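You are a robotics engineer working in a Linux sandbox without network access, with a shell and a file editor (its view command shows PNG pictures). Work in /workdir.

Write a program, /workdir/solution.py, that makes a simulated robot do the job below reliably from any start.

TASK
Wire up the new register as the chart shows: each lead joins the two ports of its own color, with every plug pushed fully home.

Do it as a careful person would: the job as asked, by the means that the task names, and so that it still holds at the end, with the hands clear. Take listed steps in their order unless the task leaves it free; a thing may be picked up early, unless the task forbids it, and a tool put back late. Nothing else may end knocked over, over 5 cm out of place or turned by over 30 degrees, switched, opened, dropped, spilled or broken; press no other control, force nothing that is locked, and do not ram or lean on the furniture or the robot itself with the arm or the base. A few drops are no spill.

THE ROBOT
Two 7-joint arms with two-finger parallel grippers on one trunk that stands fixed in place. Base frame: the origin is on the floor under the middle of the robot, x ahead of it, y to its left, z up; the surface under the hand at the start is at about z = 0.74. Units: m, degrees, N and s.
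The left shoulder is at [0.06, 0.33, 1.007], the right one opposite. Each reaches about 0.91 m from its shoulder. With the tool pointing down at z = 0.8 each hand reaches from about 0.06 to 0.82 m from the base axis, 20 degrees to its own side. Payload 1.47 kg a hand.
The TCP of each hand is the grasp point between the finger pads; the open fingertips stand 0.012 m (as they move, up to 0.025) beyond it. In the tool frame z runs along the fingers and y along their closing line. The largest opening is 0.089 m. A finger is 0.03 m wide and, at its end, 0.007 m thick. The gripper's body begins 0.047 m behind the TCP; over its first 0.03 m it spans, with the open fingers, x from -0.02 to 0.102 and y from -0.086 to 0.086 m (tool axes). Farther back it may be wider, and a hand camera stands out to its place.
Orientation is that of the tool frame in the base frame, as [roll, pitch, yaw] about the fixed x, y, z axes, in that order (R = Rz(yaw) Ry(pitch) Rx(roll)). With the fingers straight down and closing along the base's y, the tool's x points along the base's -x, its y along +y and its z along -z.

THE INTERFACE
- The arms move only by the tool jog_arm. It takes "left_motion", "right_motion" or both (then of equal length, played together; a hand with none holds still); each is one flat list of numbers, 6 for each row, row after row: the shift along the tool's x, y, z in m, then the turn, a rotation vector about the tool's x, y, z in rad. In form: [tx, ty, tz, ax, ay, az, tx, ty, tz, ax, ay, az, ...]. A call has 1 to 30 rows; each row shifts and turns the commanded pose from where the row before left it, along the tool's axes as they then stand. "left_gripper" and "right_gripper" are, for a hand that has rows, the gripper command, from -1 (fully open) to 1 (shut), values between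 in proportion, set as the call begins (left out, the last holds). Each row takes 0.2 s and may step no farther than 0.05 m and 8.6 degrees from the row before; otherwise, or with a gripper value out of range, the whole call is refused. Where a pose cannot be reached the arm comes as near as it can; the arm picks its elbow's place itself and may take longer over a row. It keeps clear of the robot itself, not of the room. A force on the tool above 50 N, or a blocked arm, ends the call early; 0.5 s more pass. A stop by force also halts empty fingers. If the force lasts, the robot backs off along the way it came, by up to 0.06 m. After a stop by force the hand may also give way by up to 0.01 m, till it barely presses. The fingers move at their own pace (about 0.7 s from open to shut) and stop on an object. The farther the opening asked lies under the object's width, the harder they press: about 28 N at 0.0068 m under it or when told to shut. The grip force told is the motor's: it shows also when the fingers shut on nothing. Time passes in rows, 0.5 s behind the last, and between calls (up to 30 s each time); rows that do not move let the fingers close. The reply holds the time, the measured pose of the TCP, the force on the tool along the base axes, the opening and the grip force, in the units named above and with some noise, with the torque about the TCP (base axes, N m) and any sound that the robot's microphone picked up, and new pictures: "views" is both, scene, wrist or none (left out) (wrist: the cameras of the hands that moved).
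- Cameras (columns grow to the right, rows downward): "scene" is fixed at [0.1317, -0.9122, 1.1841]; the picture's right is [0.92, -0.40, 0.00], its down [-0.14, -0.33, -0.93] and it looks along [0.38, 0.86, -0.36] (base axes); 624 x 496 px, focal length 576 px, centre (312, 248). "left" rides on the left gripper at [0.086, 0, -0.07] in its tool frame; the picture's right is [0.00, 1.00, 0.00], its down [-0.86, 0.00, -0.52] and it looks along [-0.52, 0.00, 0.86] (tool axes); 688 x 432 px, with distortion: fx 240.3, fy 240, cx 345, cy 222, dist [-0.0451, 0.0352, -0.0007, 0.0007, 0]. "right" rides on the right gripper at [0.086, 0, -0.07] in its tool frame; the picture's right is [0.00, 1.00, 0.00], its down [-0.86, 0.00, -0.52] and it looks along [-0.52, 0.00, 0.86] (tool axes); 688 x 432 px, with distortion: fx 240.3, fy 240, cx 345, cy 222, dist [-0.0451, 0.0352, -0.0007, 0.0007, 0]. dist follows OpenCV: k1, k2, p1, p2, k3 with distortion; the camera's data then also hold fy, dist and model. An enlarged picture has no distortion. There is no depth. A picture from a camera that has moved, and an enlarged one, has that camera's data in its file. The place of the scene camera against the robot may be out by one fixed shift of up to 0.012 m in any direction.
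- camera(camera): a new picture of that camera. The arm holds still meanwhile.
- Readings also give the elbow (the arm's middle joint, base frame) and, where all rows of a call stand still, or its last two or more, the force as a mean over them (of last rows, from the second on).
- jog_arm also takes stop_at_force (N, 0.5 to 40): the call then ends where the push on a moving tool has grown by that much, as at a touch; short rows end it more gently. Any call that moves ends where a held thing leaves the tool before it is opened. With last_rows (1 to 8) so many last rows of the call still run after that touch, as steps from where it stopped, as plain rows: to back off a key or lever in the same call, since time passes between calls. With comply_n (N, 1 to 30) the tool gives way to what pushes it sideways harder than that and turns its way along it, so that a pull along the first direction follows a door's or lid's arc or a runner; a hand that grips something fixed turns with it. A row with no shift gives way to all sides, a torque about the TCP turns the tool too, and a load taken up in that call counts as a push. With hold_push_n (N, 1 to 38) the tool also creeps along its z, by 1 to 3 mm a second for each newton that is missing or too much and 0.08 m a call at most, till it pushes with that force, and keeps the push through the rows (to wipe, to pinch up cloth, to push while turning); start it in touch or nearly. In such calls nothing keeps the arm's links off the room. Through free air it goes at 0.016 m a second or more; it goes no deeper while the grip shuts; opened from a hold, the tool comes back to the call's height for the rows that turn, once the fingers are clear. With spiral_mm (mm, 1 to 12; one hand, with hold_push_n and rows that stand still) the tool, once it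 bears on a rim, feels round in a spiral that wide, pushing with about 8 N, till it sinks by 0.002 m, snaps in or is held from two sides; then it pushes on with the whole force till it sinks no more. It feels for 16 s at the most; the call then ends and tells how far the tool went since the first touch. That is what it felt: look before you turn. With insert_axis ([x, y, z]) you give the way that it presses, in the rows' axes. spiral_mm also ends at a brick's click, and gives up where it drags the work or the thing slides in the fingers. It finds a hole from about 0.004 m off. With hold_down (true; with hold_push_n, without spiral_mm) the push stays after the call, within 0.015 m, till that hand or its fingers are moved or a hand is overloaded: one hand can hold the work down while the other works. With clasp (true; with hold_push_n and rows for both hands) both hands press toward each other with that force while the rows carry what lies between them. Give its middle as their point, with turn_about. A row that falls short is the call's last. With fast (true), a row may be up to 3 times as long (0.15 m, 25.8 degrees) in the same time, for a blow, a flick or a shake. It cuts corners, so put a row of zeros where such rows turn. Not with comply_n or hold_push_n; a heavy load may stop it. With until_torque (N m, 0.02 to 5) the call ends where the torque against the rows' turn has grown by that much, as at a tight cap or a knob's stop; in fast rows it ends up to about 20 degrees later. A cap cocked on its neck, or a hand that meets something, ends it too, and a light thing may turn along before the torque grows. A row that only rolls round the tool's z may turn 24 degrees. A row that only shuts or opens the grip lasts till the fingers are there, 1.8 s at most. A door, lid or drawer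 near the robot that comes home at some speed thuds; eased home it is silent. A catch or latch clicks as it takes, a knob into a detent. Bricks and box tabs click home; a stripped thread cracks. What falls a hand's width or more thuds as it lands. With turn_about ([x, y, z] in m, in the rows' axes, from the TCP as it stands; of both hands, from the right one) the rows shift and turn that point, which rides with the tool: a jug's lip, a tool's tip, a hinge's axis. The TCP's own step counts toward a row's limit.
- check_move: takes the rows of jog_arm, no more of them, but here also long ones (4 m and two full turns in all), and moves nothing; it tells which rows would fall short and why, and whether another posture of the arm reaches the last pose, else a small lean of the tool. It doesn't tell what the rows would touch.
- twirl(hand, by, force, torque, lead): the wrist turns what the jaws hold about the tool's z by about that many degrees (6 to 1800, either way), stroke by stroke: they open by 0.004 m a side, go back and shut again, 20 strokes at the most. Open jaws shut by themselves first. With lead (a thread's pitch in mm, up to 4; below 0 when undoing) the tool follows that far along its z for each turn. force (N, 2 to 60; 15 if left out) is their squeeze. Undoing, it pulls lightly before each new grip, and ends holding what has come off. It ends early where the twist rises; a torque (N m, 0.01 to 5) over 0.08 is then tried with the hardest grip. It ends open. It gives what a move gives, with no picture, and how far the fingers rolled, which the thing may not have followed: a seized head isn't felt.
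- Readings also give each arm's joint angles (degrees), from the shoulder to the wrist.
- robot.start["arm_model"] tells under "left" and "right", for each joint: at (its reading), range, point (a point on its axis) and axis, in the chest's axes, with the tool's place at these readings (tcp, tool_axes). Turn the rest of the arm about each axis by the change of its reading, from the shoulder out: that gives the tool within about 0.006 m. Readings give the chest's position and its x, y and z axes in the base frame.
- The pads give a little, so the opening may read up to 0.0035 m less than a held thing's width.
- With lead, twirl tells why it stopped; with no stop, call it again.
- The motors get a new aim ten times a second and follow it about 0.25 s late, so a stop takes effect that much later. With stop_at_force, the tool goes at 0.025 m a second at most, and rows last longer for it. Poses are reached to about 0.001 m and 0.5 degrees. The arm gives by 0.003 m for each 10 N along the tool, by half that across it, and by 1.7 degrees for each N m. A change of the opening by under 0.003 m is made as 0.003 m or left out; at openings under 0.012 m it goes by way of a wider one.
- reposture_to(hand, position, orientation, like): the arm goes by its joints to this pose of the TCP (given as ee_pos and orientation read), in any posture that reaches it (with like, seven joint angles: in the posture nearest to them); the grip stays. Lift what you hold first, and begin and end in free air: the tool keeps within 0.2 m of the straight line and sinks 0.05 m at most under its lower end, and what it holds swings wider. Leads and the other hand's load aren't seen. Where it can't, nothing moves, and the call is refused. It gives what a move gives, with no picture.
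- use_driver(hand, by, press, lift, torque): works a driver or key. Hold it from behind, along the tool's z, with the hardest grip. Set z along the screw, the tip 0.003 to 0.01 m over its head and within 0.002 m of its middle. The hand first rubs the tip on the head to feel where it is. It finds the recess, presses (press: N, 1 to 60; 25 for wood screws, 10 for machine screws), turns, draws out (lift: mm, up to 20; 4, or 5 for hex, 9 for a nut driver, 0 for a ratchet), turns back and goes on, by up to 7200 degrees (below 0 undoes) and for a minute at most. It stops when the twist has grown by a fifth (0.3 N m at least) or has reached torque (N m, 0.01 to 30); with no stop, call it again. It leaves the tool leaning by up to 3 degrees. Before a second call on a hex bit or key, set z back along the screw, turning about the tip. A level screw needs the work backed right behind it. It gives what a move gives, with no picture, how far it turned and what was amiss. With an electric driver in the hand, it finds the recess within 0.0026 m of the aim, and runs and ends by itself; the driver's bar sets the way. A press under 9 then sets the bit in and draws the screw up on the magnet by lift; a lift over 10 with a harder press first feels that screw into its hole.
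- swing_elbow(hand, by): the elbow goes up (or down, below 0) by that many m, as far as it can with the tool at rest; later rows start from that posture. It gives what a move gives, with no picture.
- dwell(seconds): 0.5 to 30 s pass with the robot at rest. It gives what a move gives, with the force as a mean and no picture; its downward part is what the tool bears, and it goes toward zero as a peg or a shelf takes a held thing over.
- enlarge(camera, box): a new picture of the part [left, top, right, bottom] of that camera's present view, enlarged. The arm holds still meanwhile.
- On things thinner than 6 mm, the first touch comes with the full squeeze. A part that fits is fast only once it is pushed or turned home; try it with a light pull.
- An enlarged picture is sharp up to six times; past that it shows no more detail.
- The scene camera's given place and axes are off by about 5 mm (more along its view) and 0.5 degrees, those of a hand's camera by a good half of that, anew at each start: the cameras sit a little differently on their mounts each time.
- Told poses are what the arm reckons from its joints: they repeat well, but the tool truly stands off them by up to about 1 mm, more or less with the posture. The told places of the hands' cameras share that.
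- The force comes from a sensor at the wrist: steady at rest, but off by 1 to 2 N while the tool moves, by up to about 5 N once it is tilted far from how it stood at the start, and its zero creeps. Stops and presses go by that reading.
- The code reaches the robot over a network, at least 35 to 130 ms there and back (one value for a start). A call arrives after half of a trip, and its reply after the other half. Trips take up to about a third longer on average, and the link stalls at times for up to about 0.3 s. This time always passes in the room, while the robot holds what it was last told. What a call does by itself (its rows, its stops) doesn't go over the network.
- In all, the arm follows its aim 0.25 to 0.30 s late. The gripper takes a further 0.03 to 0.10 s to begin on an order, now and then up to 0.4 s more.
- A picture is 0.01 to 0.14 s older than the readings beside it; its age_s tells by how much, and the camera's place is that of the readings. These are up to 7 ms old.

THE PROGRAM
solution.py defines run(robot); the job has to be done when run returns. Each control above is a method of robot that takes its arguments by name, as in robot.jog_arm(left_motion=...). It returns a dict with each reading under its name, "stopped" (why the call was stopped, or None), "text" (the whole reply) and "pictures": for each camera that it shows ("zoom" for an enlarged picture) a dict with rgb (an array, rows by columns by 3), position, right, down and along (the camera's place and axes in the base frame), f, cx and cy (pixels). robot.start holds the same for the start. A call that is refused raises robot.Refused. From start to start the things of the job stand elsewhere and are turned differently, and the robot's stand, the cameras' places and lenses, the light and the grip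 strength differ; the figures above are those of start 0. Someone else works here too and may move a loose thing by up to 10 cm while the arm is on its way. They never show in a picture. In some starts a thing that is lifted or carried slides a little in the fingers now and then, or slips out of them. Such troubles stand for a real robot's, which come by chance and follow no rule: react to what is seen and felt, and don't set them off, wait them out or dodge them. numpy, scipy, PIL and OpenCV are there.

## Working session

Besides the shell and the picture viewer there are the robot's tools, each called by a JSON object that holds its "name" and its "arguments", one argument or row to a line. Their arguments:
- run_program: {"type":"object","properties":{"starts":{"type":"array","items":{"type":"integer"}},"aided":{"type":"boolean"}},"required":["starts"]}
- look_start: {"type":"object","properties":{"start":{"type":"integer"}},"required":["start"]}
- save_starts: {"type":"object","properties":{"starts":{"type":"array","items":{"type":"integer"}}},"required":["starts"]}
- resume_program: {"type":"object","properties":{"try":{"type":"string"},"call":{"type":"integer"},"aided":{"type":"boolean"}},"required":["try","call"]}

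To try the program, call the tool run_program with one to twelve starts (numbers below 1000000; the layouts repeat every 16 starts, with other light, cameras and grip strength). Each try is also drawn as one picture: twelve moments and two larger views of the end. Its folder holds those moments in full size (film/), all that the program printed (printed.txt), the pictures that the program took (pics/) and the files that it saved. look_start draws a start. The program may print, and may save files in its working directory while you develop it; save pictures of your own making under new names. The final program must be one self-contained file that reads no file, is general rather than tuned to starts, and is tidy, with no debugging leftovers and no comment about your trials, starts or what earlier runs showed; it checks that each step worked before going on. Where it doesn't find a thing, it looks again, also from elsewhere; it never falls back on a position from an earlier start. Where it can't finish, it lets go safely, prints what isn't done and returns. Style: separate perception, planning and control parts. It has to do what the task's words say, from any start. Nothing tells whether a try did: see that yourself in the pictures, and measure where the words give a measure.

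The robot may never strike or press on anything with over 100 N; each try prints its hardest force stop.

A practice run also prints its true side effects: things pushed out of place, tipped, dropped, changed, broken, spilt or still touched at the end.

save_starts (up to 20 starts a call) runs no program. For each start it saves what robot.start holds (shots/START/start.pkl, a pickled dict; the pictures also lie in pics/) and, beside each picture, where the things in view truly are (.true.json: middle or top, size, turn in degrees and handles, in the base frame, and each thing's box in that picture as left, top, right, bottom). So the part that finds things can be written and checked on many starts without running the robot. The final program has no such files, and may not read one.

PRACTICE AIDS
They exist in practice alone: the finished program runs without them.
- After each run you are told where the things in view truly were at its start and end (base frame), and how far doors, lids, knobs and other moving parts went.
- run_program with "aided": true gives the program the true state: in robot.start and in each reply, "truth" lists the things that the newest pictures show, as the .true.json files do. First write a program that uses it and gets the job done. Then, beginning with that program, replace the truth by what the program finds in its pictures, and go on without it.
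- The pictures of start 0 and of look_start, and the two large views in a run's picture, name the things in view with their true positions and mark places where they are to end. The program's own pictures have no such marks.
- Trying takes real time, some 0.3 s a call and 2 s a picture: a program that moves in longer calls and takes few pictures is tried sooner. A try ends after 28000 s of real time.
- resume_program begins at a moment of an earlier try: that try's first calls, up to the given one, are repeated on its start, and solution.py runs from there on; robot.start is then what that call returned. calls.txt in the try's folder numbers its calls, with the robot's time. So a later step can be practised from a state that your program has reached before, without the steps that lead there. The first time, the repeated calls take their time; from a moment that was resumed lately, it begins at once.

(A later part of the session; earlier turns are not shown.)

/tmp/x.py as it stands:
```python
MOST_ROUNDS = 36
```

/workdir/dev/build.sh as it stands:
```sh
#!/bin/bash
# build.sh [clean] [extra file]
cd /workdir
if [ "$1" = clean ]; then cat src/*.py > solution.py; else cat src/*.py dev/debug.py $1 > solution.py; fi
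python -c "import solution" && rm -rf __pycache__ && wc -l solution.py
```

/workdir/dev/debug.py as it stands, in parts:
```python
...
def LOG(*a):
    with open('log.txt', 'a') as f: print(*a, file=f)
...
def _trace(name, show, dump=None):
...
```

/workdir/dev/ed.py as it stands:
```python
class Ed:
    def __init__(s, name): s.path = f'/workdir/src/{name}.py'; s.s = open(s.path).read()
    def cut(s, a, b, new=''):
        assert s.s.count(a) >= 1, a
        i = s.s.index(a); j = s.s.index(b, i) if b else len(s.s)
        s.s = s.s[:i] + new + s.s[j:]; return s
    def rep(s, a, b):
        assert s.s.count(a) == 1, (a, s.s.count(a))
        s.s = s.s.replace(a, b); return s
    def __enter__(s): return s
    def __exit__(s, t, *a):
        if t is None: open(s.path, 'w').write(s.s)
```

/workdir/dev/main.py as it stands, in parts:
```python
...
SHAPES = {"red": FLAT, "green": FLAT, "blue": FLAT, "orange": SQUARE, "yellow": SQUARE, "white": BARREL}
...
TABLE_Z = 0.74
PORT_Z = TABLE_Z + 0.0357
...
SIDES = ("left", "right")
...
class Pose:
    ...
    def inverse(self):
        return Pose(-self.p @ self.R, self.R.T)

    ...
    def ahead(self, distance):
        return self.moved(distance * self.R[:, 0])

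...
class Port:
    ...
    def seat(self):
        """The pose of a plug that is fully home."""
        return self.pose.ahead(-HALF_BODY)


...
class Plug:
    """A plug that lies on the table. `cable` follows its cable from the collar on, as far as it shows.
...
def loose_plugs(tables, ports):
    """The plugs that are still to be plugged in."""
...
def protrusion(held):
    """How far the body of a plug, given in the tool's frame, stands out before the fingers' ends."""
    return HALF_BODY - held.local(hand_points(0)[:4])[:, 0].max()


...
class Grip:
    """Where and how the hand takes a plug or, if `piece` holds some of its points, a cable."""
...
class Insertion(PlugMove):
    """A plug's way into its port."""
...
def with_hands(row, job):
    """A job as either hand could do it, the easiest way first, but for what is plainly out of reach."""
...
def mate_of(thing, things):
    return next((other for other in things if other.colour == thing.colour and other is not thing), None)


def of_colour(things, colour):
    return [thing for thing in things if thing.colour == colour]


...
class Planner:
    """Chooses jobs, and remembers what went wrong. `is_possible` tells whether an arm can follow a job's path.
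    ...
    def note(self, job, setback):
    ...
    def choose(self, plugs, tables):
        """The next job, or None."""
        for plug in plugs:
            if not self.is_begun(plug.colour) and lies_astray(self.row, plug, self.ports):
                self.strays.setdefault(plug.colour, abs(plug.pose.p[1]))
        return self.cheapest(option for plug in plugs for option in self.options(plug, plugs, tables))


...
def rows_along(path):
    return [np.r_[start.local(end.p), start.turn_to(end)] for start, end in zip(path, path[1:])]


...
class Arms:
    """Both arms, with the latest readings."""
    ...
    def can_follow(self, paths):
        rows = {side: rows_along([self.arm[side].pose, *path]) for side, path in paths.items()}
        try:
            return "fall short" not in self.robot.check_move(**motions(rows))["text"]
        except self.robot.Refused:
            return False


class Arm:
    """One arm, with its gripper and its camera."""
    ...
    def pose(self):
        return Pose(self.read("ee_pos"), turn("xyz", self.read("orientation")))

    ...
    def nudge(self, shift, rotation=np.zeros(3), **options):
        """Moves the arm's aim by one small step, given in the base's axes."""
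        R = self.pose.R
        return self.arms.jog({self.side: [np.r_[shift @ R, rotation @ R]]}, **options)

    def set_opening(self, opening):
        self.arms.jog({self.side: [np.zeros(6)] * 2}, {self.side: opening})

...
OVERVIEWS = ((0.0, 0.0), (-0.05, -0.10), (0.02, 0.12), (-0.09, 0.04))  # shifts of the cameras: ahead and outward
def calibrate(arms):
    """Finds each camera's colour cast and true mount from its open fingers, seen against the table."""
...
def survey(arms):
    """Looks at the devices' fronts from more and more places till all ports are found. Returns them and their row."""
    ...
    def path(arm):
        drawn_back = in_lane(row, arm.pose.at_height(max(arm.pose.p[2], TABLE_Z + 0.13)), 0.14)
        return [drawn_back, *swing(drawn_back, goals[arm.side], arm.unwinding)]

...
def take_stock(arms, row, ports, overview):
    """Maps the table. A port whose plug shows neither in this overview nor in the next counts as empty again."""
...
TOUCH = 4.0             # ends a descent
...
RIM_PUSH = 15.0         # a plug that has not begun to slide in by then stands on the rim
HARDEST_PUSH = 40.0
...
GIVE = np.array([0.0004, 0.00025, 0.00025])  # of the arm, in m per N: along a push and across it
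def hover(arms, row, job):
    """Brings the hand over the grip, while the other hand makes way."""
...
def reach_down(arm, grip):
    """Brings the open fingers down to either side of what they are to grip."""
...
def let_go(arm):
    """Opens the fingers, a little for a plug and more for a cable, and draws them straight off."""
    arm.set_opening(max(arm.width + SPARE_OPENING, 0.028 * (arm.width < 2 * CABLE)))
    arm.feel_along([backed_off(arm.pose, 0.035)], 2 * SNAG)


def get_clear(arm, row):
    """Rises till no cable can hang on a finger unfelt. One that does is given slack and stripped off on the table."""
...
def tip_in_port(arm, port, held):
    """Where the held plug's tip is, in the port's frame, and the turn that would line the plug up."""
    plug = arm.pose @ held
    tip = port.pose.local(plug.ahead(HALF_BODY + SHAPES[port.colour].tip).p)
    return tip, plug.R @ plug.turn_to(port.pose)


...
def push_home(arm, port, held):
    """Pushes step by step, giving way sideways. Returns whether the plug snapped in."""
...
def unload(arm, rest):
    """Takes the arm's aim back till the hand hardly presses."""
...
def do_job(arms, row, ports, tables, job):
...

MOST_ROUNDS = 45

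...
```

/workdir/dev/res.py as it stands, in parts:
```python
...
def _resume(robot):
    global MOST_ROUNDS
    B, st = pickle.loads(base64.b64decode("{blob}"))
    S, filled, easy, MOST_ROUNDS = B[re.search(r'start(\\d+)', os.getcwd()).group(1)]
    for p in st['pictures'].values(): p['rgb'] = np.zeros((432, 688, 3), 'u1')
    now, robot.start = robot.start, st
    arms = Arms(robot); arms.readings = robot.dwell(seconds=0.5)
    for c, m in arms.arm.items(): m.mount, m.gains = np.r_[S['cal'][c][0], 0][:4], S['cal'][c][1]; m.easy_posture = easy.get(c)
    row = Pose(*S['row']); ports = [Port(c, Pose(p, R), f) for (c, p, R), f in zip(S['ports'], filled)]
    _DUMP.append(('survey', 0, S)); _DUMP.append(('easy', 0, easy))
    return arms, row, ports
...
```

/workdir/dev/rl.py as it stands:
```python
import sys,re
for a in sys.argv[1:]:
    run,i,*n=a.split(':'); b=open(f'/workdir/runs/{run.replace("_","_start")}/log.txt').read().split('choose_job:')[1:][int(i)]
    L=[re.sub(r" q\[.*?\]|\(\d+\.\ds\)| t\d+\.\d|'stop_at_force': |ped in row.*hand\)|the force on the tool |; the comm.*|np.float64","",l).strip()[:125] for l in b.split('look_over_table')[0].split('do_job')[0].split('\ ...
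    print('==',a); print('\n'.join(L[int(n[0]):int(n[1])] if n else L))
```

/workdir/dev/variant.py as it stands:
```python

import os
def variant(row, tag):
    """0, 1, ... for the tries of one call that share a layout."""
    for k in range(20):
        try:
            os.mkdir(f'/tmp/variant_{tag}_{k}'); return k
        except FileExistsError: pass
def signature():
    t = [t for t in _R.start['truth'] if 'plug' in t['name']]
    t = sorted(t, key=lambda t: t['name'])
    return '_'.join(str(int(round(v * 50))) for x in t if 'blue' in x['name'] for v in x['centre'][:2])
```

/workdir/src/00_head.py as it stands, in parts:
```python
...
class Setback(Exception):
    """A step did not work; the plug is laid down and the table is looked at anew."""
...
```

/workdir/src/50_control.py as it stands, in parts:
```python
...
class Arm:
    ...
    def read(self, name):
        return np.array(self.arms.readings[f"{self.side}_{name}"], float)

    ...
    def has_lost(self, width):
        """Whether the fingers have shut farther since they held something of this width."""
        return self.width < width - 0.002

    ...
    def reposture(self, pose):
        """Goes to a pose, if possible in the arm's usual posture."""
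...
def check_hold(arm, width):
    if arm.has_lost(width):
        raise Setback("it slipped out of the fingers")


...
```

{"name": "resume_program", "arguments": {
  "try": "048_start168",
  "call": 515,
  "aided": true
}}

```text
start 168: the program ran to its end; ended at 999 s after 46 calls; force stops 0; side effects: none; picture: runs/049_start168/film.png
truly, at the start (base frame, m): white lead middle [0.457, 0.093, 0.743]; white plug middle [0.389, -0.061, 0.746], turned 162.0 degrees; white plug middle [0.442, -0.022, 0.746], turned 162.0 degrees; blue lead middle [0.504, -0.37, 0.743]; blue plug middle [0.486, -0.203, 0.745], turned 0.0 degrees; blue plug middle [0.525, -0.257, 0.745], turned 0.0 degrees; red lead middle [0.345, 0.127, 0.743]; red plug middle [0.343, -0.042, 0.745], turned -175.0 degrees; red plug middle [0.377, 0.015, 0.745], turned -175.0 degrees; green lead middle [0.478, -0.247, 0.743]; green plug middle [0.488, -0.081, 0.745], turned -4.0 degrees; green plug middle [0.524, -0.138, 0.745], turned -4.0 degrees; orange lead middle [0.54, 0.17, 0.743]; orange plug middle [0.502, 0.003, 0.747], turned 173.0 degrees; orange plug middle [0.547, 0.052, 0.747], turned 173.0 degrees; yellow lead middle [0.326, -0.334, 0.743]
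truly, at the end (base frame, m): white lead middle [0.487, 0.173, 0.761]; white plug middle [0.584, 0.01, 0.776], turned -91.0 degrees; white plug middle [0.584, 0.325, 0.776], turned -89.0 degrees; blue lead middle [0.493, 0.045, 0.76]; blue plug middle [0.583, 0.235, 0.776], turned -90.0 degrees; blue plug middle [0.583, -0.034, 0.775], turned -90.0 degrees; red lead middle [0.453, 0.038, 0.754]; red plug middle [0.583, -0.078, 0.776], turned -90.0 degrees; red plug middle [0.583, 0.118, 0.775], turned -90.0 degrees; green lead middle [0.451, -0.225, 0.754]; green plug middle [0.583, -0.122, 0.776], turned -90.0 degrees; green plug middle [0.583, -0.305, 0.776], turned -90.0 degrees; orange lead middle [0.458, -0.28, 0.756]; orange plug middle [0.585, -0.415, 0.776], turned -91.0 degrees; orange plug middle [0.585, -0.166, 0.776], turned -89.0 degrees; yellow lead middle [0.469, -0.372, 0.757]
before [([0.581, 0.233, 0.775], -84.0, 91)] [-0.4  0.1 -0.5] [572.2 233.9 846.2] 
around [([0.581, 0.233, 0.775], -84.0, 91)] [ 0.   0.1 -0.2] [575.7 233.9 797.9] 
gripped [([0.581, 0.235, 0.775], -90.0, 91)] [ 0.5  1.3 -0.4] [576.  234.8 798.1] 
   [-3.8  1.9  2.1] [576.1 234.7 798.2] 
   [-6.8  2.3  3.4] [576.1 234.7 798.2] 
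   [-10.5   2.1   5.5] [576.2 234.7 798.3] 
   [-12.8   2.6   6.4] [576.3 234.7 798.3] 
   [-12.8   2.8   6. ] [577.7 234.  798.2] 
   [-15.9   2.2   7.3] [578.6 234.4 798.4] 
   [-18.    2.6   8.1] [578.7 234.3 798.5] 
   [-20.1   3.1   9.2] [578.7 234.3 798.5] 
   [-24.1   2.7  11.3] [578.9 234.3 798.6] 
pushed [([0.584, 0.235, 0.776], -90.0, 90)] [-24.1   2.7  11.3] [578.9 234.3 798.6] 
after [([0.583, 0.235, 0.776], -90.0, 91)] [ 0.2 -0.2 -0.4] [576.3 234.9 836. ] 
before [([0.582, -0.034, 0.775], -90.0, 91)] [ 0.1 -0.2 -1. ] [568.8 -37.2 845.5] 
around [([0.582, -0.034, 0.775], -90.0, 91)] [ 0.1 -0.1 -0.3] [575.6 -37.1 797. ] 
gripped [([0.582, -0.034, 0.775], -90.0, 93)] [ 0.   3.1 -0.2] [575.8 -34.7 796.7] 
   [-4.3  5.3  1.5] [575.8 -34.8 796.8] 
   [-6.1  5.1  2. ] [575.9 -34.8 796.8] 
   [-9.8  6.6  3.6] [576.  -34.9 796.9] 
   [-12.3   8.1   4.7] [576.  -34.9 797. ] 
   [-14.3   7.9   5.3] [576.1 -34.9 797. ] 
   [-16.    9.2   5.6] [577.2 -35.2 797.1] 
   [-18.9  10.4   7.3] [577.5 -35.2 797.2] 
   [-20.5  10.2   7.8] [577.5 -35.2 797.2] 
   [-24.2  12.1   9.7] [577.6 -35.2 797.3] 
pushed [([0.583, -0.034, 0.775], -90.0, 92)] [-24.2  12.1   9.7] [577.6 -35.2 797.3] 
after [([0.583, -0.034, 0.775], -90.0, 93)] [ 0.2  0.  -0.7] [574.  -34.8 832.6] 
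clock 998.7 calls 46
```

```bash
cd /workdir && cat dev/snaps.py | head -30; cat > /tmp/pk.py <<'EOF'
import re,glob,collections,numpy as np
out=collections.defaultdict(list)
for f in sorted(glob.glob('/workdir/runs/04[78]_*/log.txt')):
    L=open(f).read().split('\n'); per=collections.defaultdict(list)
    for i,l in enumerate(L):
        if l.startswith('push_home: True'):
            c=l.split()[2]; j=i-1; seq=[]
            while ' jog1 ' in L[j]:
                m=re.search(r'[LR] \[([-\d.]+), ([-\d.]+), ([-\d.]+)\].*?F\[([-\d.]+), ([-\d.]+), ([-\d.]+)\]',L[j]); seq.append((float(m[1]),-float(m[4]),'snap' in L[j])); j-=1
            seq=seq[::-1]; k=[s[2] for s in seq].index(True)
            pk=max(s[1] for s in seq[:k]); 
            per[c].append(f'{pk:.0f}/{seq[k][1]:.0f}/{seq[k+1][1]:.0f}+{seq[k+1][0]-seq[k][0]:.1f}')
    print(f[14:26],' '.join(c[0]+':'+','.join(v) for c,v in sorted(per.items())))
EOF
python /tmp/pk.py
```

```text
import sys; sys.path.insert(0,'/workdir/dev')
from lib import *
run=sys.argv[1]; L=open(f'runs/{run}/log.txt').read()
ims=[label(cv2.resize(pic(run,int(n))['rgb'],(344,216),interpolation=cv2.INTER_AREA),t) for n,t in re.findall(r'#(\d+) enlarge.*\nSNAP (.*?) \[',L)]
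sheet(ims,int(sys.argv[2]))
047_start129 b:12/11/12+1.4,23/17/21+0.1 g:23/18/22+0.7,16/16/21+0.1 o:19/14/18+0.0,16/11/14+0.1 r:16/14/17+0.1,14/10/12+0.5 w:16/11/16+0.5,12/13/17+0.2 y:11/9/15+0.3,19/16/20+0.1
047_start132 b:14/11/15+1.1,21/16/20+1.1 g:10/9/10+1.3,15/12/16+0.5 o:20/14/18+0.9,15/12/15+1.5 r:19/14/20+0.0,13/13/17+0.0 w:9/10/12+0.5 y:12/12/15+0.0,16/12/18+0.3
047_start139 b:12/8/12+0.0,19/16/18+0.9 g:16/11/16+0.2,20/15/19+0.0 o:22/16/22+0.0,16/13/15+0.6 r:17/15/17+0.0,22/17/20+0.0 w:9/10/14+0.1,18/16/19+0.0 y:14/12/17+0.2,18/14/17+0.0
047_start140 b:20/16/21+0.0,18/16/19+0.1 g:12/10/12+1.1,14/10/14+0.1 o:27/21/27+0.0,16/11/15+0.0 r:22/22/25+0.0,14/12/14+1.0 w:22/16/21+0.1,22/18/20+0.4 y:14/14/19+0.0,24/18/21+0.1
047_start141 b:23/19/21+0.0,18/15/21+0.1 g:15/13/16+0.0,23/18/23+0.0 o:20/19/23+0.0,21/16/19+0.1 r:23/19/22+0.0,15/10/12+0.0 w:10/9/15+0.1,22/18/23+0.0 y:11/12/18+0.1,10/8/10+1.4
047_start145 b:13/9/13+0.8,15/12/17+0.6 g:16/13/16+0.9,23/17/21+0.0 o:23/19/23+0.5,14/13/16+0.4 r:13/11/14+1.0,21/15/18+0.1 w:17/13/14+1.2,16/12/16+0.1 y:13/14/18+1.0,16/11/15+0.4
047_start148 b:19/16/19+1.4,22/19/22+1.6 g:12/10/13+0.8 o:12/9/13+0.9,16/12/16+0.7 r:25/19/25+0.0,13/13/16+0.0 w:14/13/17+0.5 y:17/16/18+0.1
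047_start156 b:12/9/11+0.6,13/11/15+0.4 g:12/10/16+0.2,18/15/18+0.0 o:19/16/21+0.8,16/10/15+0.3 r:19/15/17+0.1,24/18/23+0.1 w:8/9/12+0.2,21/17/21+0.0 y:14/14/17+0.1,18/12/16+0.1
047_start157 b:20/14/20+0.1,19/17/18+1.5 g:20/16/18+0.6,13/10/13+0.1 o:13/10/13+0.5,18/14/19+0.0 r:16/14/18+0.0,15/12/15+0.5 w:11/9/13+0.1,37/28/32+0.0 y:16/15/20+0.3,18/15/19+0.3
047_start173 b:14/14/18+0.0,27/18/23+0.0 g:19/16/18+1.4,14/15/18+0.1 o:11/9/11+1.5,16/12/17+0.1 r:17/14/16+0.1,13/11/14+0.3 w:16/14/16+1.6,23/19/22+0.0 y:11/12/15+1.4,21/17/20+0.1
048_start160 b:23/17/22+0.4,19/14/17+0.3 g:19/15/20+0.1,12/12/15+0.6 o:17/12/16+0.1,18/12/17+0.1 r:14/9/13+0.1,19/14/19+0.6 w:18/15/16+1.0,16/16/18+0.9 y:11/12/15+0.0,15/12/18+0.1
048_start162 b:16/14/20+0.1,14/11/16+0.2 g:22/16/20+0.7,14/11/15+0.7 o:17/14/18+0.1,14/12/17+0.0 r:22/15/22+0.1,19/13/19+0.1 w:17/16/20+0.8,35/33/36+0.3 y:10/10/16+0.0,15/11/16+0.9
048_start163 b:14/12/14+1.5,15/10/15+1.3 g:12/10/12+1.3,16/13/20+0.0 o:17/10/16+0.0,23/15/21+0.1 r:20/16/20+0.2,14/10/14+0.2 w:11/12/19+0.0,12/9/12+1.2 y:15/14/18+0.1,25/28/31+0.9
048_start165 b:17/13/18+0.2,16/15/18+0.1 g:23/17/20+0.2,17/13/18+0.2 o:17/15/19+0.0,19/13/18+1.7 r:18/14/20+0.0,15/11/13+1.1 w:17/16/19+0.0,10/9/11+0.9 y:12/12/17+0.3,19/13/18+0.1
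048_start166 b:12/10/14+0.6,21/16/20+0.0 g:15/12/18+0.1,28/22/26+0.0 o:20/13/18+0.4,21/16/19+0.0 r:12/12/15+0.0,21/17/20+0.0 w:18/13/16+0.1,12/12/17+0.0 y:15/15/17+0.7,22/16/21+0.2
048_start167 b:15/12/16+1.4,14/10/14+0.3 g:14/12/17+0.0,23/16/22+0.1 o:14/13/15+0.6,24/18/23+0.1 r:16/12/15+0.0,20/13/18+0.0 w:13/13/19+0.1,10/9/9+0.5 y:15/14/16+1.2,16/14/17+0.9
048_start168 b:17/14/16+1.4,25/22/27+0.1 g:14/10/14+0.3,15/12/15+0.8 o:16/11/15+0.4,18/15/18+0.1 r:19/14/17+1.0,10/8/10+1.1 w:18/17/20+0.8,16/11/14+0.1 y:12/12/18+0.2,16/15/20+0.0
048_start169 b:19/17/22+0.0,22/17/19+0.1 g:12/9/12+1.4,16/14/17+1.3 o:18/13/17+0.1,21/15/21+0.5 r:19/16/20+0.0,13/10/11+1.0 w:18/14/17+0.5,12/13/15+1.3 y:13/14/19+0.1,12/12/14+1.2
048_start170 b:15/12/16+0.5,14/11/12+1.6 g:12/9/15+0.1,13/11/15+1.1 o:18/13/18+0.3,16/13/17+0.4 r:16/13/17+0.2,13/13/18+0.2 w:20/16/20+0.2,19/15/18+0.0 y:14/12/14+1.1,21/15/20+0.2
048_start174 b:19/16/18+1.1,22/17/21+0.7 g:16/12/18+0.2,12/9/11+1.0 o:23/18/23+0.0,33/25/30+0.1 r:15/13/16+1.0,15/13/16+0.1 w:23/18/23+0.2,10/10/12+0.9 y:20/17/22+0.0,13/11/15+1.1
048_start175 b:13/9/11+1.0,13/11/17+0.1 g:14/10/14+0.4,17/11/15+0.2 o:15/12/18+0.2,22/17/20+0.0 r:19/14/18+0.0,15/11/14+1.6 w:15/11/14+0.7,18/14/17+0.4 y:13/12/16+0.2,12/10/16+0.0
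```

```bash
cd /workdir && cp -r src old/src_v14 && cat > /tmp/e.py <<'EOF'
import sys; sys.path.insert(0,'dev')
from ed import Ed
with Ed('00_head') as e:
    e.rep('''    filled: bool = False

''','''    filled: bool = False
    resistance: float = 0.0     # the push that it took to slide its plug in
    is_pressed: bool = False    # its plug was pressed to the very bottom after the last tug on any lead

''')
    e.rep('''looked at anew.

Frames''','''looked at anew.
Last, every plug is pressed home once more, since a tug on its lead may have drawn it out a little.

Frames''')
with Ed('40_plan') as e:
    e.rep('''def cable_course(plug, port, ports):
''','''def pressings(row, port):
    """The ways to take a plug that is in its port by its rear half, the easiest first."""
    grip = Grip(port.seat.ahead(-0.014), SHAPES[port.colour].width, tilt=5, rise=PORT_Z - TABLE_Z - 0.008)
    return list(with_hands(row, Insertion(Plug(port.colour, port.seat), grip, port.seat, port.seat, 0, port=port)))


def cable_course(plug, port, ports):
''')
    e.rep('''        self.failed = []
''','''        self.jobs_tried, self.failed = 0, []
''')
    e.rep('''        colour = job.plug.colour
        self.setbacks_in_a_row[colour] =''','''        colour = job.plug.colour
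        self.jobs_tried += 1
        self.setbacks_in_a_row[colour] =''')
with Ed('50_control') as e:
    e.cut('''    def can_follow(self, paths):''','''        try:
            return "fall short"''','''    def can_do(self, row, job):
        paths = job.paths(row, {side: arm.pose for side, arm in self.arm.items()})
        rows = {side: rows_along([self.arm[side].pose, *path]) for side, path in paths.items()}
''')
    e.rep('''def look_over_table(arms, row, ports, shift):
    """Brings both hands to their overviews, in their usual postures, and maps the table."""
''','''def go_to_overview(arms, row, shift=OVERVIEWS[0]):
    """Brings both hands to their overviews, in their usual postures."""
''')
    e.rep('''            arm.reposture(goals[side])
    return map_table''','''            arm.reposture(goals[side])


def look_over_table(arms, row, ports, shift):
    go_to_overview(arms, row, shift)
    return map_table''')
    e.rep('''HARDEST_PUSH = 40.0
''','''HARDEST_PUSH = 40.0
EXTRA_PUSH = 4.0        # over that which slides a plug
YIELDING = 0.00012      # sideways in each step of a push, in m per N
''')
    e.cut('''def push_home(arm, port, held):''','''def unload(arm, rest):''','''def push_home(arm, port, held):
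    """Pushes step by step, giving way sideways. Returns the push that made the plug snap in, or None."""
    rest, width, touched, hardest = arm.force, arm.width, None, TOUCH
    for _ in range(45):
        tip, rotation = tip_in_port(arm, port, held)
        force = (arm.force - rest) @ port.pose.R
        hardest = max(hardest, -force[0])
        if touched is None and -force[0] > 2.5:
            touched = tip[0]
        if -force[0] > HARDEST_PUSH or -force[0] > RIM_PUSH and tip[0] < touched + 0.001:
            break
        if tip[0] - (touched or 0) > SHAPES[port.colour].tip + 0.005 or arm.has_lost(width):
            break
        step = -0.7 * tip if touched is None else YIELDING * force
        step[0] = 0.0015 if touched is None else 0.002
        arm.nudge(port.pose.R @ step, 0.5 * rotation)
        if arm.heard_snap:
            press_to_bottom(arm, replace(port, resistance=hardest), rest)
            return hardest
    unload(arm, rest)
    return None


def press_to_bottom(arm, port, rest):
    """Pushes harder than it takes to slide a plug. Returns whether it did so with the fingers off the device."""
    push = min(port.resistance + EXTRA_PUSH, HARDEST_PUSH)
    for _ in range(15):
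        force = (arm.force - rest) @ port.pose.R
        is_off_device = protrusion(arm.pose.inverse() @ port.seat) > 0.001
        if -force[0] > push or not is_off_device:
            break
        arm.nudge(port.pose.R @ np.r_[np.clip(GIVE[0] * (push + force[0]), 0.002, 0.005), YIELDING * force[1:]])
    unload(arm, rest)
    return is_off_device and -force[0] > push


''')
    e.rep('''        if push_home(arm, aim, held):
            port.filled = True
            return
''','''        resistance = push_home(arm, aim, held)
        if resistance:
            port.filled, port.resistance = True, resistance
            return
''')
    e.rep('''        get_clear(arm, row)


# ----''','''        get_clear(arm, row)


def press_again(arms, row, job):
    """Takes a plug that is in its port and presses it to the bottom."""
    arm = arms.arm[job.side]
    hover(arms, row, job)
    rest = arm.force
    try:
        reach_down(arm, job.grip)
        arm.set_opening(0)
        check_hold(arm, job.grip.width)
        job.port.is_pressed = press_to_bottom(arm, job.port, rest)
    finally:
        let_go(arm)


# ----''')
    e.cut('''MOST_ROUNDS = 70''','',  '''MOST_JOBS = 70


def plug_all_in(arms, row, ports, planner):
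    """Works till the pictures show a plug in every port or no more can be done. Returns whether it tried any job."""
    tried_before, fruitless = planner.jobs_tried, 0
    while fruitless < len(OVERVIEWS):
        tables = take_stock(arms, row, ports, fruitless)
        if all(port.filled for port in ports) or planner.jobs_tried == MOST_JOBS:
            break
        job = planner.choose(loose_plugs(tables, ports), tables)
        fruitless = 0 if job else fruitless + 1
        if job:
            try:
                do_job(arms, row, ports, tables, job)
                planner.note(job, None)
            except (Setback, arms.robot.Refused) as setback:
                print(f"{job.plug.colour} lead: {setback}; looking again.")
                planner.note(job, setback)
    return planner.jobs_tried > tried_before


def press_along_row(arms, row, ports, side, choices):
    """One hand presses those plugs home for which it has one of so many easiest ways."""
    turned = 0
    for port in ports:
        jobs = [replace(job, reaching_turn=job.reaching_turn - turned) for job in pressings(row, port)[:choices]]
        job = next((job for job in jobs if job.side == side and arms.can_do(row, job)), None)
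        if job:
            turned += job.reaching_turn
            try:
                press_again(arms, row, job)
            except Setback as setback:
                print(f"{port.colour} lead: {setback}; it is still to be pressed home.")
    if turned:
        go_to_overview(arms, row)


def press_all_home(arms, row, ports):
    """Each plug is pressed by the hand that reaches it best or, failing that, in any way."""
    for port in ports:
        port.is_pressed = False
    for choices, side in itertools.product((1, 4), SIDES):
        waiting = [port for port in ports if port.filled and not port.is_pressed]
        press_along_row(arms, row, sorted(waiting, key=lambda port: -abs(port.pose.p[1])), side, choices)


def wire_up(arms, row, ports):
    planner = Planner(row, ports, functools.partial(arms.can_do, row))
    while plug_all_in(arms, row, ports, planner):
        press_all_home(arms, row, ports)


def report(ports):
    """Prints what is not done."""
    faults = []
    for colour in SHAPES:
        own = of_colour(ports, colour)
        if not own:
            faults.append(f"the {colour} ports were not found")
        elif not all(port.filled for port in own):
            faults.append(f"the {colour} lead is not plugged in at both ends")
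        elif not all(port.is_pressed for port in own):
            faults.append(f"the {colour} lead is plugged in, but could not be pressed home once more")
    print(f"Not done: {'; '.join(faults)}." if faults else "All leads are plugged in and pressed home.")


def run(robot):
    arms = Arms(robot)
    calibrate(arms)
    ports, row = survey(arms) or ([], None)
    ports = [port for port in ports if mate_of(port, ports)]
    if ports:
        wire_up(arms, row, ports)
    report(ports)
''')
EOF
python /tmp/e.py; echo 'MOST_JOBS = 40' > /tmp/x.py; sed -i 's/MOST_ROUNDS/MOST_JOBS/g' dev/res.py dev/variant.py; sed -i 's/Port(c, Pose(p, R), f) for/Port(c, Pose(p, R), f, 22.0) for/' dev/res.py
cat >> dev/debug.py <<'EOF'
_press = press_to_bottom
def press_to_bottom(arm, port, rest):
    x = arm.pose.p[0]; out = _press(arm, port, rest)
    LOG(f'press_to_bottom: {out} {port.colour} {arm.side} res {port.resistance:.0f} moved {1000*(arm.pose.p[0]-x):.1f}')
    return out
_trace('press_again', lambda o, arms, row, j: f'{j.port.colour} {j.port.is_pressed}')
_picture = Arm.picture
def _picture_truth(arm):
    out = _picture(arm)
    if _R.truth:
        with open('truth.txt', 'a') as f: print(_R.n, arm.side, [(t['name'].split()[0], t['centre'], t['yaw'], t['tilt']) for t in _R.truth if 'plug' in t['name']], file=f)
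    return out
Arm.picture = _picture_truth
EOF
grep -n "can_follow\|MOST_ROUNDS" -r dev/*.py src | grep -v main.py; awk 'length > 120 {print FILENAME": "FNR": "length}' src/*.py; cat dev/rs.py; tail -3 runs/048_start163/calls.txt
cat > /tmp/x1.py <<'EOF'
def _run(robot):
    arms,row,ports=_resume(robot)
    press_all_home(arms,row,ports)
    wire_up(arms,row,ports); report(ports)
EOF
python dev/res.py 048_168:515:3 048_163:658:3 /tmp/x1.py
```

```text
import sys,re,glob
for r in [g for a in sys.argv[1:] for g in sorted(glob.glob('/workdir/runs/'+a+'*'))]:
    L=open(r+'/log.txt').read().split('choose_job:')[1:]
    out=[]
    for i,b in enumerate(L):
        h=b.split('\n')[0]
        m=re.match(r' (\w+) ([a-z]+)\[.*?(SIDE|HIDDEN)? (body|CABLE).*-> (\w+)',h)
        if not m: out.append('-'); continue
        n=len(re.findall('push_home:',b)); sb=re.search(r'do_job: SETBACK (.*)',b)
        k={'Insertion':'','Tow':'T','PlugMove':'m'}.get(m.group(5),m.group(5)[:2])+('r' if m.group(3)=='SIDE' else '')+('c' if m.group(4)=='CABLE' else '')
        s=sb.group(1) if sb else ''
        s='' if not s else '!'+next((v for kk,v in {'go in':'in','room':'room','side':'side','clean':'hold','held back':'back','slipped':'slip','came down':'down','longer':'gone','over it':'over','askew':'askew'}.items() if kk in s),s)
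        e=re.search(r'take_hold: entry (-?\d+)',b) or re.search(r' e(-?\d+) c',h); k+=f'<{e.group(1)}>' if e and int(e.group(1)) else ''
        out.append((f'[{i}]' if i%5==0 and i else '')+m.group(2)[0].upper()+k+(str(n) if n>1 else '')+s)
    print(r.split('/')[-1][4:].replace('start',''),' '.join(out))
656 1039.9 s reposture_to
657 1040.0 s camera
658 1040.1 s camera
2282 solution.py
```

{"name": "resume_program", "arguments": {
  "try": "048_start168",
  "call": 515,
  "aided": true
}}

```text
start 168: the program ran to its end; ended at 1444 s after 385 calls; force stops 0; side effects: none; picture: runs/050_start168/film.png
truly, at the start (base frame, m): white lead middle [0.457, 0.093, 0.743]; white plug middle [0.389, -0.061, 0.746], turned 162.0 degrees; white plug middle [0.442, -0.022, 0.746], turned 162.0 degrees; blue lead middle [0.504, -0.37, 0.743]; blue plug middle [0.486, -0.203, 0.745], turned 0.0 degrees; blue plug middle [0.525, -0.257, 0.745], turned 0.0 degrees; red lead middle [0.345, 0.127, 0.743]; red plug middle [0.343, -0.042, 0.745], turned -175.0 degrees; red plug middle [0.377, 0.015, 0.745], turned -175.0 degrees; green lead middle [0.478, -0.247, 0.743]; green plug middle [0.488, -0.081, 0.745], turned -4.0 degrees; green plug middle [0.524, -0.138, 0.745], turned -4.0 degrees; orange lead middle [0.54, 0.17, 0.743]; orange plug middle [0.502, 0.003, 0.747], turned 173.0 degrees; orange plug middle [0.547, 0.052, 0.747], turned 173.0 degrees; yellow lead middle [0.326, -0.334, 0.743]
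truly, at the end (base frame, m): white lead middle [0.487, 0.173, 0.761]; white plug middle [0.584, 0.01, 0.776], turned -91.0 degrees; white plug middle [0.584, 0.325, 0.776], turned -90.0 degrees; blue lead middle [0.493, 0.045, 0.76]; blue plug middle [0.583, 0.235, 0.776], turned -90.0 degrees; blue plug middle [0.583, -0.034, 0.776], turned -90.0 degrees; red lead middle [0.452, 0.04, 0.754]; red plug middle [0.582, -0.076, 0.776], turned -95.0 degrees; red plug middle [0.583, 0.118, 0.775], turned -90.0 degrees; green lead middle [0.451, -0.225, 0.753]; green plug middle [0.583, -0.122, 0.776], turned -90.0 degrees; green plug middle [0.583, -0.305, 0.776], turned -90.0 degrees; orange lead middle [0.458, -0.28, 0.756]; orange plug middle [0.585, -0.415, 0.776], turned -90.0 degrees; orange plug middle [0.585, -0.166, 0.776], turned -90.0 degrees; yellow lead middle [0.47, -0.372, 0.757]
red lead: it is no longer where it lay; looking again.
red lead: it was held back on the way; looking again.
red lead: a finger came down on something; looking again.
Not done: the red lead is not plugged in at both ends.
clock 1443.8 calls 385
```

```bash
cd /workdir && grep -n "press_\|loose_plugs\|choose_job" runs/050_start168/log.txt | cut -c1-200 | head -40; sed -n 1,32p runs/050_start168/log.txt | cut -c1-210
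```

```text
13:press_to_bottom: True white left res 22 moved 0.5
16:press_again: white True (0.0s)
30:press_to_bottom: True blue left res 22 moved 2.3
33:press_again: blue True (0.0s)
45:press_to_bottom: True red left res 22 moved 0.6
48:press_again: red True (0.0s)
62:press_to_bottom: True white left res 22 moved 0.1
65:press_again: white True (0.0s)
80:press_to_bottom: True yellow right res 22 moved 0.3
83:press_again: yellow True (0.0s)
97:press_to_bottom: True orange right res 22 moved 0.6
100:press_again: orange True (0.0s)
114:press_to_bottom: True green right res 22 moved 0.5
117:press_again: green True (0.0s)
130:press_to_bottom: True yellow right res 22 moved 0.4
133:press_again: yellow True (0.0s)
147:press_to_bottom: True orange right res 22 moved 0.7
150:press_again: orange True (0.0s)
163:press_to_bottom: True green right res 22 moved 0.5
166:press_again: green True (0.0s)
181:press_to_bottom: True blue right res 22 moved 2.1
184:press_again: blue True (0.0s)
190:loose_plugs: red[592.0, -49.0]h-1 filled w11 w11 y11 o11 y11 g11 g11 o11 b11 r11 r01 b11 (0.3s)
195:choose_job: right red[592.0, -49.0]h-1 CABLE[485.0, -33.0] t0 e0 c1.14 -> PlugMove [511.0, -19.0]h-1 turns 161 0 cost 0.05 (0.2s)
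204:loose_plugs: red[593.0, -49.0]h-1 filled w11 w11 y11 o11 y11 g11 g11 o11 b11 r11 r01 b11 (0.3s)
209:choose_job: left red[593.0, -49.0]h-1 CABLE[420.0, 9.0] t0 rev e0 c1.28 -> PlugMove [511.0, -19.0]h-1 turns -43 0 cost 0.01 (0.2s)
232:loose_plugs: red[593.0, -47.0]h-5 filled w11 w11 y11 o11 y11 g11 g11 o11 b11 r11 r01 b11 (0.3s)
237:choose_job: left red[593.0, -47.0]h-5 CABLE[463.0, -17.0] t0 rev e0 c1.43 -> PlugMove [511.0, -17.0]h-5 turns -33 0 cost 0.01 (0.2s)
268:press_to_bottom: True white left res 22 moved 0.4
271:press_again: white True (0.0s)
285:press_to_bottom: True blue left res 22 moved 0.7
288:press_again: blue True (0.0s)
302:press_to_bottom: True red left res 22 moved 0.0
305:press_again: red True (0.0s)
320:press_to_bottom: True white left res 22 moved 0.2
323:press_again: white True (0.0s)
340:press_to_bottom: True yellow right res 22 moved 0.4
343:press_again: yellow True (0.0s)
356:press_to_bottom: True orange right res 22 moved 0.2
359:press_again: orange True (0.0s)
   #1 t951.8 dwe0 L [402.9, 171.4, 1008.5] [-179.8, -15.9, -0.3] F[0.1, 0.1, -0.2] w88.4 q[5.0, -33.0, 20.0, 143.0, 5.0, 54.0, 21.0] R [400.4, -368.3, 1008.9] [-179.9, -16.2, -0.4] F[0.1, 0.3, 0.0] w88.8 q[-3.0
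   #2 check every row is in reach 0.1s
   #3 t959.0 jog29 L [570.9, 324.6, 858.8] [-179.7, 5.0, 179.8] F[-0.1, -0.1, 0.3] w22.4 q[124.0, -24.0, -120.0, 120.0, -29.0, 46.0, -159.0] R [320.4, -500.2, 1007.5] [179.9, 0.2, 0.0] F[0.0, 0.0, -0.1] w88.8 q
   #4 t960.1 jog2 L [569.8, 324.3, 828.8] [179.8, 5.3, 179.7] F[0.2, 0.0, -0.3] w22.4 q[127.0, -27.0, -124.0, 122.0, -34.0, 42.0, -156.0] {'left_gripper': np.float64(0.483)}  
   #5 t962.1 jog1 L [570.4, 325.4, 794.1] [180.0, 4.9, 179.8] F[0.1, -0.2, -0.5] w22.4 {'stop_at_force': 4.0}  
   #6 t963.2 jog2 L [570.3, 325.2, 794.1] [180.0, 4.9, 179.8] F[-0.1, 0.0, -0.4] w12.8 q[131.0, -32.0, -129.0, 122.0, -40.0, 39.0, -152.0] {'left_gripper': 1.0}  
   #7 t964.0 jog1 L [570.4, 325.2, 794.3] [179.9, 4.5, 179.8] F[-12.9, 1.0, 5.3] w12.8   
   #8 t964.8 jog1 L [570.8, 325.0, 794.1] [179.9, 3.9, 179.8] F[-22.2, 2.4, 7.7] w13.2   
   #9 t965.5 jog1 L [571.1, 325.1, 793.8] [179.8, 3.4, 179.8] F[-26.9, 2.1, 8.5] w13.2   
   #10 t966.3 jog1 L [570.9, 325.2, 793.5] [-179.9, 4.1, 179.8] F[-0.3, -2.0, -7.4] w13.2   
   #11 t967.1 jog1 L [570.8, 325.2, 793.4] [-179.9, 4.2, 179.8] F[-2.7, -2.1, -5.3] w13.2   
   #12 t967.9 jog1 L [570.8, 325.1, 793.4] [-180.0, 4.3, 179.8] F[-4.0, -0.6, -0.2] w13.2   
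press_to_bottom: True white left res 22 moved 0.5
   #13 t969.0 jog2 L [571.0, 325.0, 794.0] [-179.9, 4.8, 179.8] F[0.1, 0.1, -0.3] w22.8 q[131.0, -31.0, -129.0, 122.0, -39.0, 39.0, -153.0] {'left_gripper': 0.479}  
   #14 t971.1 jog1 L [568.0, 324.4, 829.0] [-179.8, 4.8, 179.8] F[0.1, 0.0, -0.6] w22.8 {'stop_at_force': 12.0}  
press_again: white True (0.0s)
   #15 check every row is in reach 0.1s
   #16 t974.4 jog8 L [569.9, 234.7, 860.4] [179.8, 4.9, 179.7] F[-0.1, -0.1, -0.3] w28.0 q[35.0, 15.0, -25.0, 120.0, 8.0, 42.0, -175.0] R [319.7, -500.3, 1007.1] [179.9, 0.2, 0.0] F[0.1, 0.6, 0.0] w88.8 q[-11.0
   #17 t975.5 jog2 L [569.7, 234.6, 828.2] [-179.7, 5.0, 179.7] F[0.2, -0.2, -0.4] w28.0 q[30.0, 18.0, -20.0, 121.0, 9.0, 37.0, -176.0] {'left_gripper': np.float64(0.371)}  
   #18 t978.3 jog1 L [571.2, 234.6, 793.2] [179.8, 5.2, 179.7] F[0.1, 0.0, -0.3] w28.0 {'stop_at_force': 4.0}  
   #19 t979.6 jog2 L [571.1, 234.3, 793.1] [179.8, 5.2, 179.7] F[0.1, 0.2, -0.3] w18.0 q[28.0, 22.0, -18.0, 122.0, 10.0, 32.0, -176.0] {'left_gripper': 1.0}  
   #20 t980.4 jog1 L [571.2, 234.3, 793.3] [179.8, 4.9, 179.7] F[-9.9, 0.9, 4.2] w18.0   
   #21 t981.2 jog1 L [573.5, 234.2, 793.5] [179.7, 4.6, 179.7] F[-16.4, 1.6, 7.7] w18.0   
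   #22 t981.9 jog1 L [573.8, 234.3, 793.7] [179.6, 4.0, 179.6] F[-24.5, 1.8, 10.1] w18.0   
   #23 t982.7 jog1 L [573.9, 234.3, 793.8] [179.6, 3.7, 179.6] F[-26.1, 1.1, 9.4] w18.0   
   #24 t983.5 jog1 L [573.6, 234.4, 793.6] [179.8, 4.4, 179.7] F[-1.3, -1.1, -7.9] w18.0   
   #25 t984.2 jog1 L [573.6, 234.4, 793.5] [179.8, 4.5, 179.7] F[-3.8, -1.0, -5.8] w18.0   
   #26 t985.0 jog1 L [573.5, 234.4, 793.4] [179.8, 4.7, 179.7] F[-3.3, 0.2, -3.7] w18.0   
   #27 t986.5 jog1 L [573.4, 234.4, 793.3] [179.8, 5.0, 179.7] F[0.8, -0.4, -1.4] w18.0   
press_to_bottom: True blue left res 22 moved 2.3
   #28 t988.9 jog2 L [573.3, 234.1, 792.1] [179.8, 4.9, 179.7] F[0.0, -0.2, -0.4] w28.0 q[24.0, 22.0, -13.0, 121.0, 7.0, 32.0, -174.0] {'left_gripper': 0.371}  
   #29 t990.9 jog1 L [569.6, 234.6, 828.9] [179.8, 4.9, 179.7] F[0.3, 0.0, -0.5] w28.0 {'stop_at_force': 12.0}  
```

```bash
cd /workdir && python dev/rl.py 047_139:7 | cut -c1-170 | head -36; python dev/rs.py 047
```

```text
== 047_139:7
right blue[467.0, -66.0]h-108 body[468.0, -61.0] t5 e60 c2.22 -> Insertion [534.0, 16.0]h-0 turns 72 108 cost 0.07
#203 jog14 L [321.2, 500.8, 1007.0] [-180.0, -0.2, -0.2] F[0.4, -0.1, -0.3] w88.7 R [470.0, -59.5, 834.7] [179.7, 5.0, 71.9] 
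look_at_grip: blue[464.0, -72.0]h-107 obs 1.02 moved [6.5, -0.4, 0.0] [0.0, 0.0, 0.8]
#205 jog3 R [454.0, -103.5, 805.5] [-179.6, 4.6, 72.5] F[0.5, 0.3, 0.1] w22.8 {'right_gripper': (0.483)}
#206 jog1 R [453.9, -103.8, 770.1] [179.8, 5.1, 72.5] F[0.5, -0.1, 0.5] w22.4 {4.0}
#207 jog1 R [466.4, -65.2, 771.0] [179.8, 5.2, 73.0] F[0.5, 0.2, 0.4] w22.4 {6.0}
#208 jog1 R [466.4, -65.0, 771.0] [-179.7, 5.2, 72.5] F[0.5, 0.1, 0.3] w22.8 {4.0}
#209 jog2 R [466.3, -65.1, 771.0] [-179.5, 4.8, 72.5] F[0.6, 0.1, 0.4] w18.4 {'right_gripper': 1.0}
measure_held_plug: [0.5, 0.4, 1.3] [0.0, 5.0, -0.0]
held_truth: [([0.464, -0.07, 0.748], 84, [0.739, 0.756])]
take_hold: entry 40 w 0.0184 z 0.771 [-4.8, 0.0, 26.0] [-180.0, -5.0, -180.0]
#211 jog5 R [447.1, -126.9, 834.8] [-179.7, 5.2, 72.5] F[0.6, 0.1, 0.1] w18.0 {6.0}
#212 jog19 R [488.4, 16.2, 802.0] [179.9, 5.0, 179.8] F[0.7, 0.0, 0.5] w18.0 {6.0}
measure_held_plug: [-6.1, -0.2, 1.6] [-0.0, 6.4, -0.0]
held_truth: [([0.493, 0.016, 0.774], 88, [0.767, 0.781])]
measure_port: [0.5, -0.1, 0.0] [0.0, 0.0, 0.0] at [550.3, 15.6, 775.7] [0.0, 0.0, -0.0]
#214 jog1 R [515.6, 15.9, 801.1] [180.0, 11.3, -179.9] F[0.9, 0.1, 0.4] w18.0 {4.0}
#215 jog1 R [517.3, 15.7, 800.4] [179.9, 11.2, -179.9] F[-0.4, 0.3, 0.8] w18.0 {4.0}
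#216 jog1 R [517.8, 15.7, 800.2] [-180.0, 11.5, -179.7] F[-3.2, -0.6, 1.4] w18.0
#217 jog1 R [518.8, 16.3, 800.5] [-179.9, 11.2, 179.8] F[-6.2, -1.1, 2.8] w18.0
#218 jog1 R [519.4, 16.4, 800.4] [-179.9, 11.1, 179.9] F[-7.9, -1.1, 3.3] w18.0
#219 jog1 R [519.5, 16.2, 800.4] [179.9, 11.0, 180.0] F[-11.9, -2.5, 4.9] w18.0
#220 jog1 R [519.6, 16.2, 800.4] [-179.8, 11.2, -179.7] F[-12.9, -2.2, 4.0] w18.0
#221 jog1 R [519.6, 16.2, 800.4] [-179.8, 11.2, -179.9] F[-16.6, -3.2, 5.5] w18.0
#222 jog1 R [519.8, 16.3, 800.5] [-179.8, 10.9, -179.9] F[-19.0, -3.9, 5.1] w18.0
#223 jog1 R [519.9, 16.2, 800.6] [-179.8, 10.7, -179.8] F[-21.8, -3.5, 6.0] w18.0
#224 jog1 R [519.8, 16.2, 800.5] [-180.0, 10.9, -179.9] F[-24.5, -4.0, 5.4] w18.0
#225 jog1 R [519.9, 16.1, 800.6] [179.9, 10.8, -179.9] F[-27.4, -3.9, 6.5] w18.0
#226 jog1 R [519.8, 16.3, 800.4] [-179.8, 11.1, -179.8] F[-30.1, -4.2, 5.9] w18.0
#227 jog1 R [520.3, 15.9, 799.9] [-179.9, 10.7, -180.0] F[-31.6, -2.4, 3.3] w18.0
#228 jog1 R [530.1, 16.1, 803.7] [179.4, 12.1, 179.9] F[-20.0, 0.6, 3.6] w0.0
#229 jog1 R [530.2, 16.1, 803.8] [179.5, 11.9, 179.9] F[-23.8, -0.7, 4.9] w0.0
#230 jog1 R [530.5, 16.4, 804.1] [-179.8, 11.1, -180.0] F[-26.3, -1.0, 5.2] w0.0
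#231 jog1 R [530.5, 16.4, 804.1] [-179.9, 11.2, 179.9] F[-30.0, -2.3, 6.4] w0.0
#232 jog1 R [530.6, 16.4, 804.1] [-179.8, 10.9, -180.0] F[-33.1, -3.1, 6.5] w0.0
129 Y W R G Bmc [5]BT B<20>!in Bmc B Omc [10]OT<20>!back OT<70> O W<40> R [15]Ymc G Ymc Y
132 Y<-20> W!hold R<20> G Wmc!down [5]Wmc!down Wmc!down Wmc Wmc Wmc [10]W<20> BT B!room B OT [15]O G<-20> Ymc Y<-20> R [20]Wmc Wmc Wm Wm Wm [25]Wm<-20> Wm Wm Wm Wm [30]Wm Wm Wm Wm Wm [35]Wm
139 Y W R G BT [5]Bmc B<60>!hold B<40>2!in OT O<20> [10]Bmc Bmc B Y Gmc [15]G W<-20> R
140 Y R W G<30> BT [5]B<50> Omc OT<-20> Omc!down Omc [10]O<60>!hold Omc O Y W<70> [15]G R
141 Y R<-20> G W BT [5]Bmc!down Bmc!down Bmc Bmc B<20>!side [10]Bmrc B<40> Omc OT O [15]Y Gmc!down Wmc W G [20]R
145 Y W R G Bmc [5]BT B<30>!in Bmc B Omc [10]OT Omc O<20> W R [15]Gmc G<-20> Y<-20>
148 Y<-20> G Wmc!down Wmc R [5]W!gone Wmc W W!gone Wmc [10]W!gone Wmc Wmc W!gone Wmc [15]W!gone BT B Omc Wmc!gone [20]Wmc Wmc Wmc!gone Omc!down Wmc!gone [25]Omc OT O Wmc!back Wmc!down [30]Wmc!down WHac!down Wmc!gone R<60> Wmc!gone [35]W<80>!hold
156 Y R W G<30> BT [5]B<50> OT<60> O Y G!back [10]W<60> R Gmc!back G!side GHar<-60>2
157 Y R<-20> G W BT [5]Bmc B<80>!room Bmc B OT<80>!back [10]OT<70> O<50> Y G Wmc!down [15]Wmc W<20>!back R W
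173 Y R<-20> G W BT [5]Bmc!down Bmc B<-20> OT O<20> [10]Y W G R
```

```bash
cd /workdir && cat > /tmp/e.py <<'EOF'
import sys; sys.path.insert(0,'dev')
from ed import Ed
with Ed('00_head') as e:
    e.rep("resistance: float = 0.0     # the push that it took to slide its plug in","resistance: float = 30.0    # the push that it takes to slide its plug in")
with Ed('50_control') as e:
    e.rep('''        check_hold(arm, width)
        if has_turned or not seen:''','''        port.filled = arm.has_lost(width)  # the plug may have stayed in the port; the next overview tells
        check_hold(arm, width)
        if has_turned or not seen:''')
    e.rep('''        check_hold(arm, job.grip.width)
''','''        if arm.has_lost(job.grip.width):
            raise Setback("the fingers did not get hold of the plug")
''')
    e.rep('''    """Takes the arm's aim back till the hand hardly presses."""
    for _ in range(4):
''','''    """Takes the arm's aim back, first along the push, till the hand hardly presses."""
    for give in (GIVE * X, GIVE, GIVE, GIVE):
''')
    e.rep("        arm.nudge(GIVE * force)\n","        arm.nudge(give * force)\n")
EOF
python /tmp/e.py
cat > /tmp/x1.py <<'EOF'
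def _run(robot):
    arms,row,ports=_resume(robot)
    for p in ports: p.filled=True
    press_all_home(arms,row,ports)
    wire_up(arms,row,ports); report(ports)
EOF
python dev/res.py 048_168:515:3 048_163:658:3 /tmp/x1.py
```

```text
2285 solution.py
```

{"name": "resume_program", "arguments": {
  "try": "048_start163",
  "call": 658,
  "aided": true
}}

```text
start 163: the program ran to its end; ended at 1246 s after 147 calls; force stops 0; side effects: none; picture: runs/051_start163/film.png
truly, at the start (base frame, m): white lead middle [0.584, 0.041, 0.743]; white plug middle [0.507, -0.111, 0.746], turned 164.0 degrees; white plug middle [0.553, -0.065, 0.747], turned 150.0 degrees; blue lead middle [0.634, -0.375, 0.743]; blue plug middle [0.579, -0.218, 0.745], turned 20.0 degrees; blue plug middle [0.634, -0.256, 0.745], turned 20.0 degrees; red lead middle [0.41, 0.041, 0.742]; red plug middle [0.437, -0.125, 0.745], turned -165.0 degrees; red plug middle [0.461, -0.063, 0.745], turned -165.0 degrees; green lead middle [0.515, -0.47, 0.743]; green plug middle [0.51, -0.302, 0.745], turned -4.0 degrees; green plug middle [0.545, -0.358, 0.745], turned -4.0 degrees; orange lead middle [0.562, 0.092, 0.745]; orange plug middle [0.62, -0.065, 0.747], turned -150.0 degrees; orange plug middle [0.632, -0.006, 0.747], turned -157.0 degrees; yellow lead middle [0.451, -0.43, 0.743]
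truly, at the end (base frame, m): white lead middle [0.627, 0.064, 0.756]; white plug middle [0.684, -0.09, 0.776], turned 90.0 degrees; white plug middle [0.684, 0.225, 0.776], turned -90.0 degrees; blue lead middle [0.58, -0.041, 0.763]; blue plug middle [0.683, 0.135, 0.776], turned -90.0 degrees; blue plug middle [0.683, -0.134, 0.776], turned -90.0 degrees; red lead middle [0.552, -0.064, 0.76]; red plug middle [0.683, -0.178, 0.776], turned -90.0 degrees; red plug middle [0.683, 0.018, 0.775], turned -90.0 degrees; green lead middle [0.554, -0.328, 0.753]; green plug middle [0.683, -0.222, 0.776], turned -90.0 degrees; green plug middle [0.683, -0.405, 0.775], turned -90.0 degrees; orange lead middle [0.557, -0.386, 0.754]; orange plug middle [0.685, -0.515, 0.776], turned -90.0 degrees; orange plug middle [0.685, -0.266, 0.776], turned -90.0 degrees; yellow lead middle [0.57, -0.473, 0.757]
All leads are plugged in and pressed home.
clock 1245.3 calls 147
```

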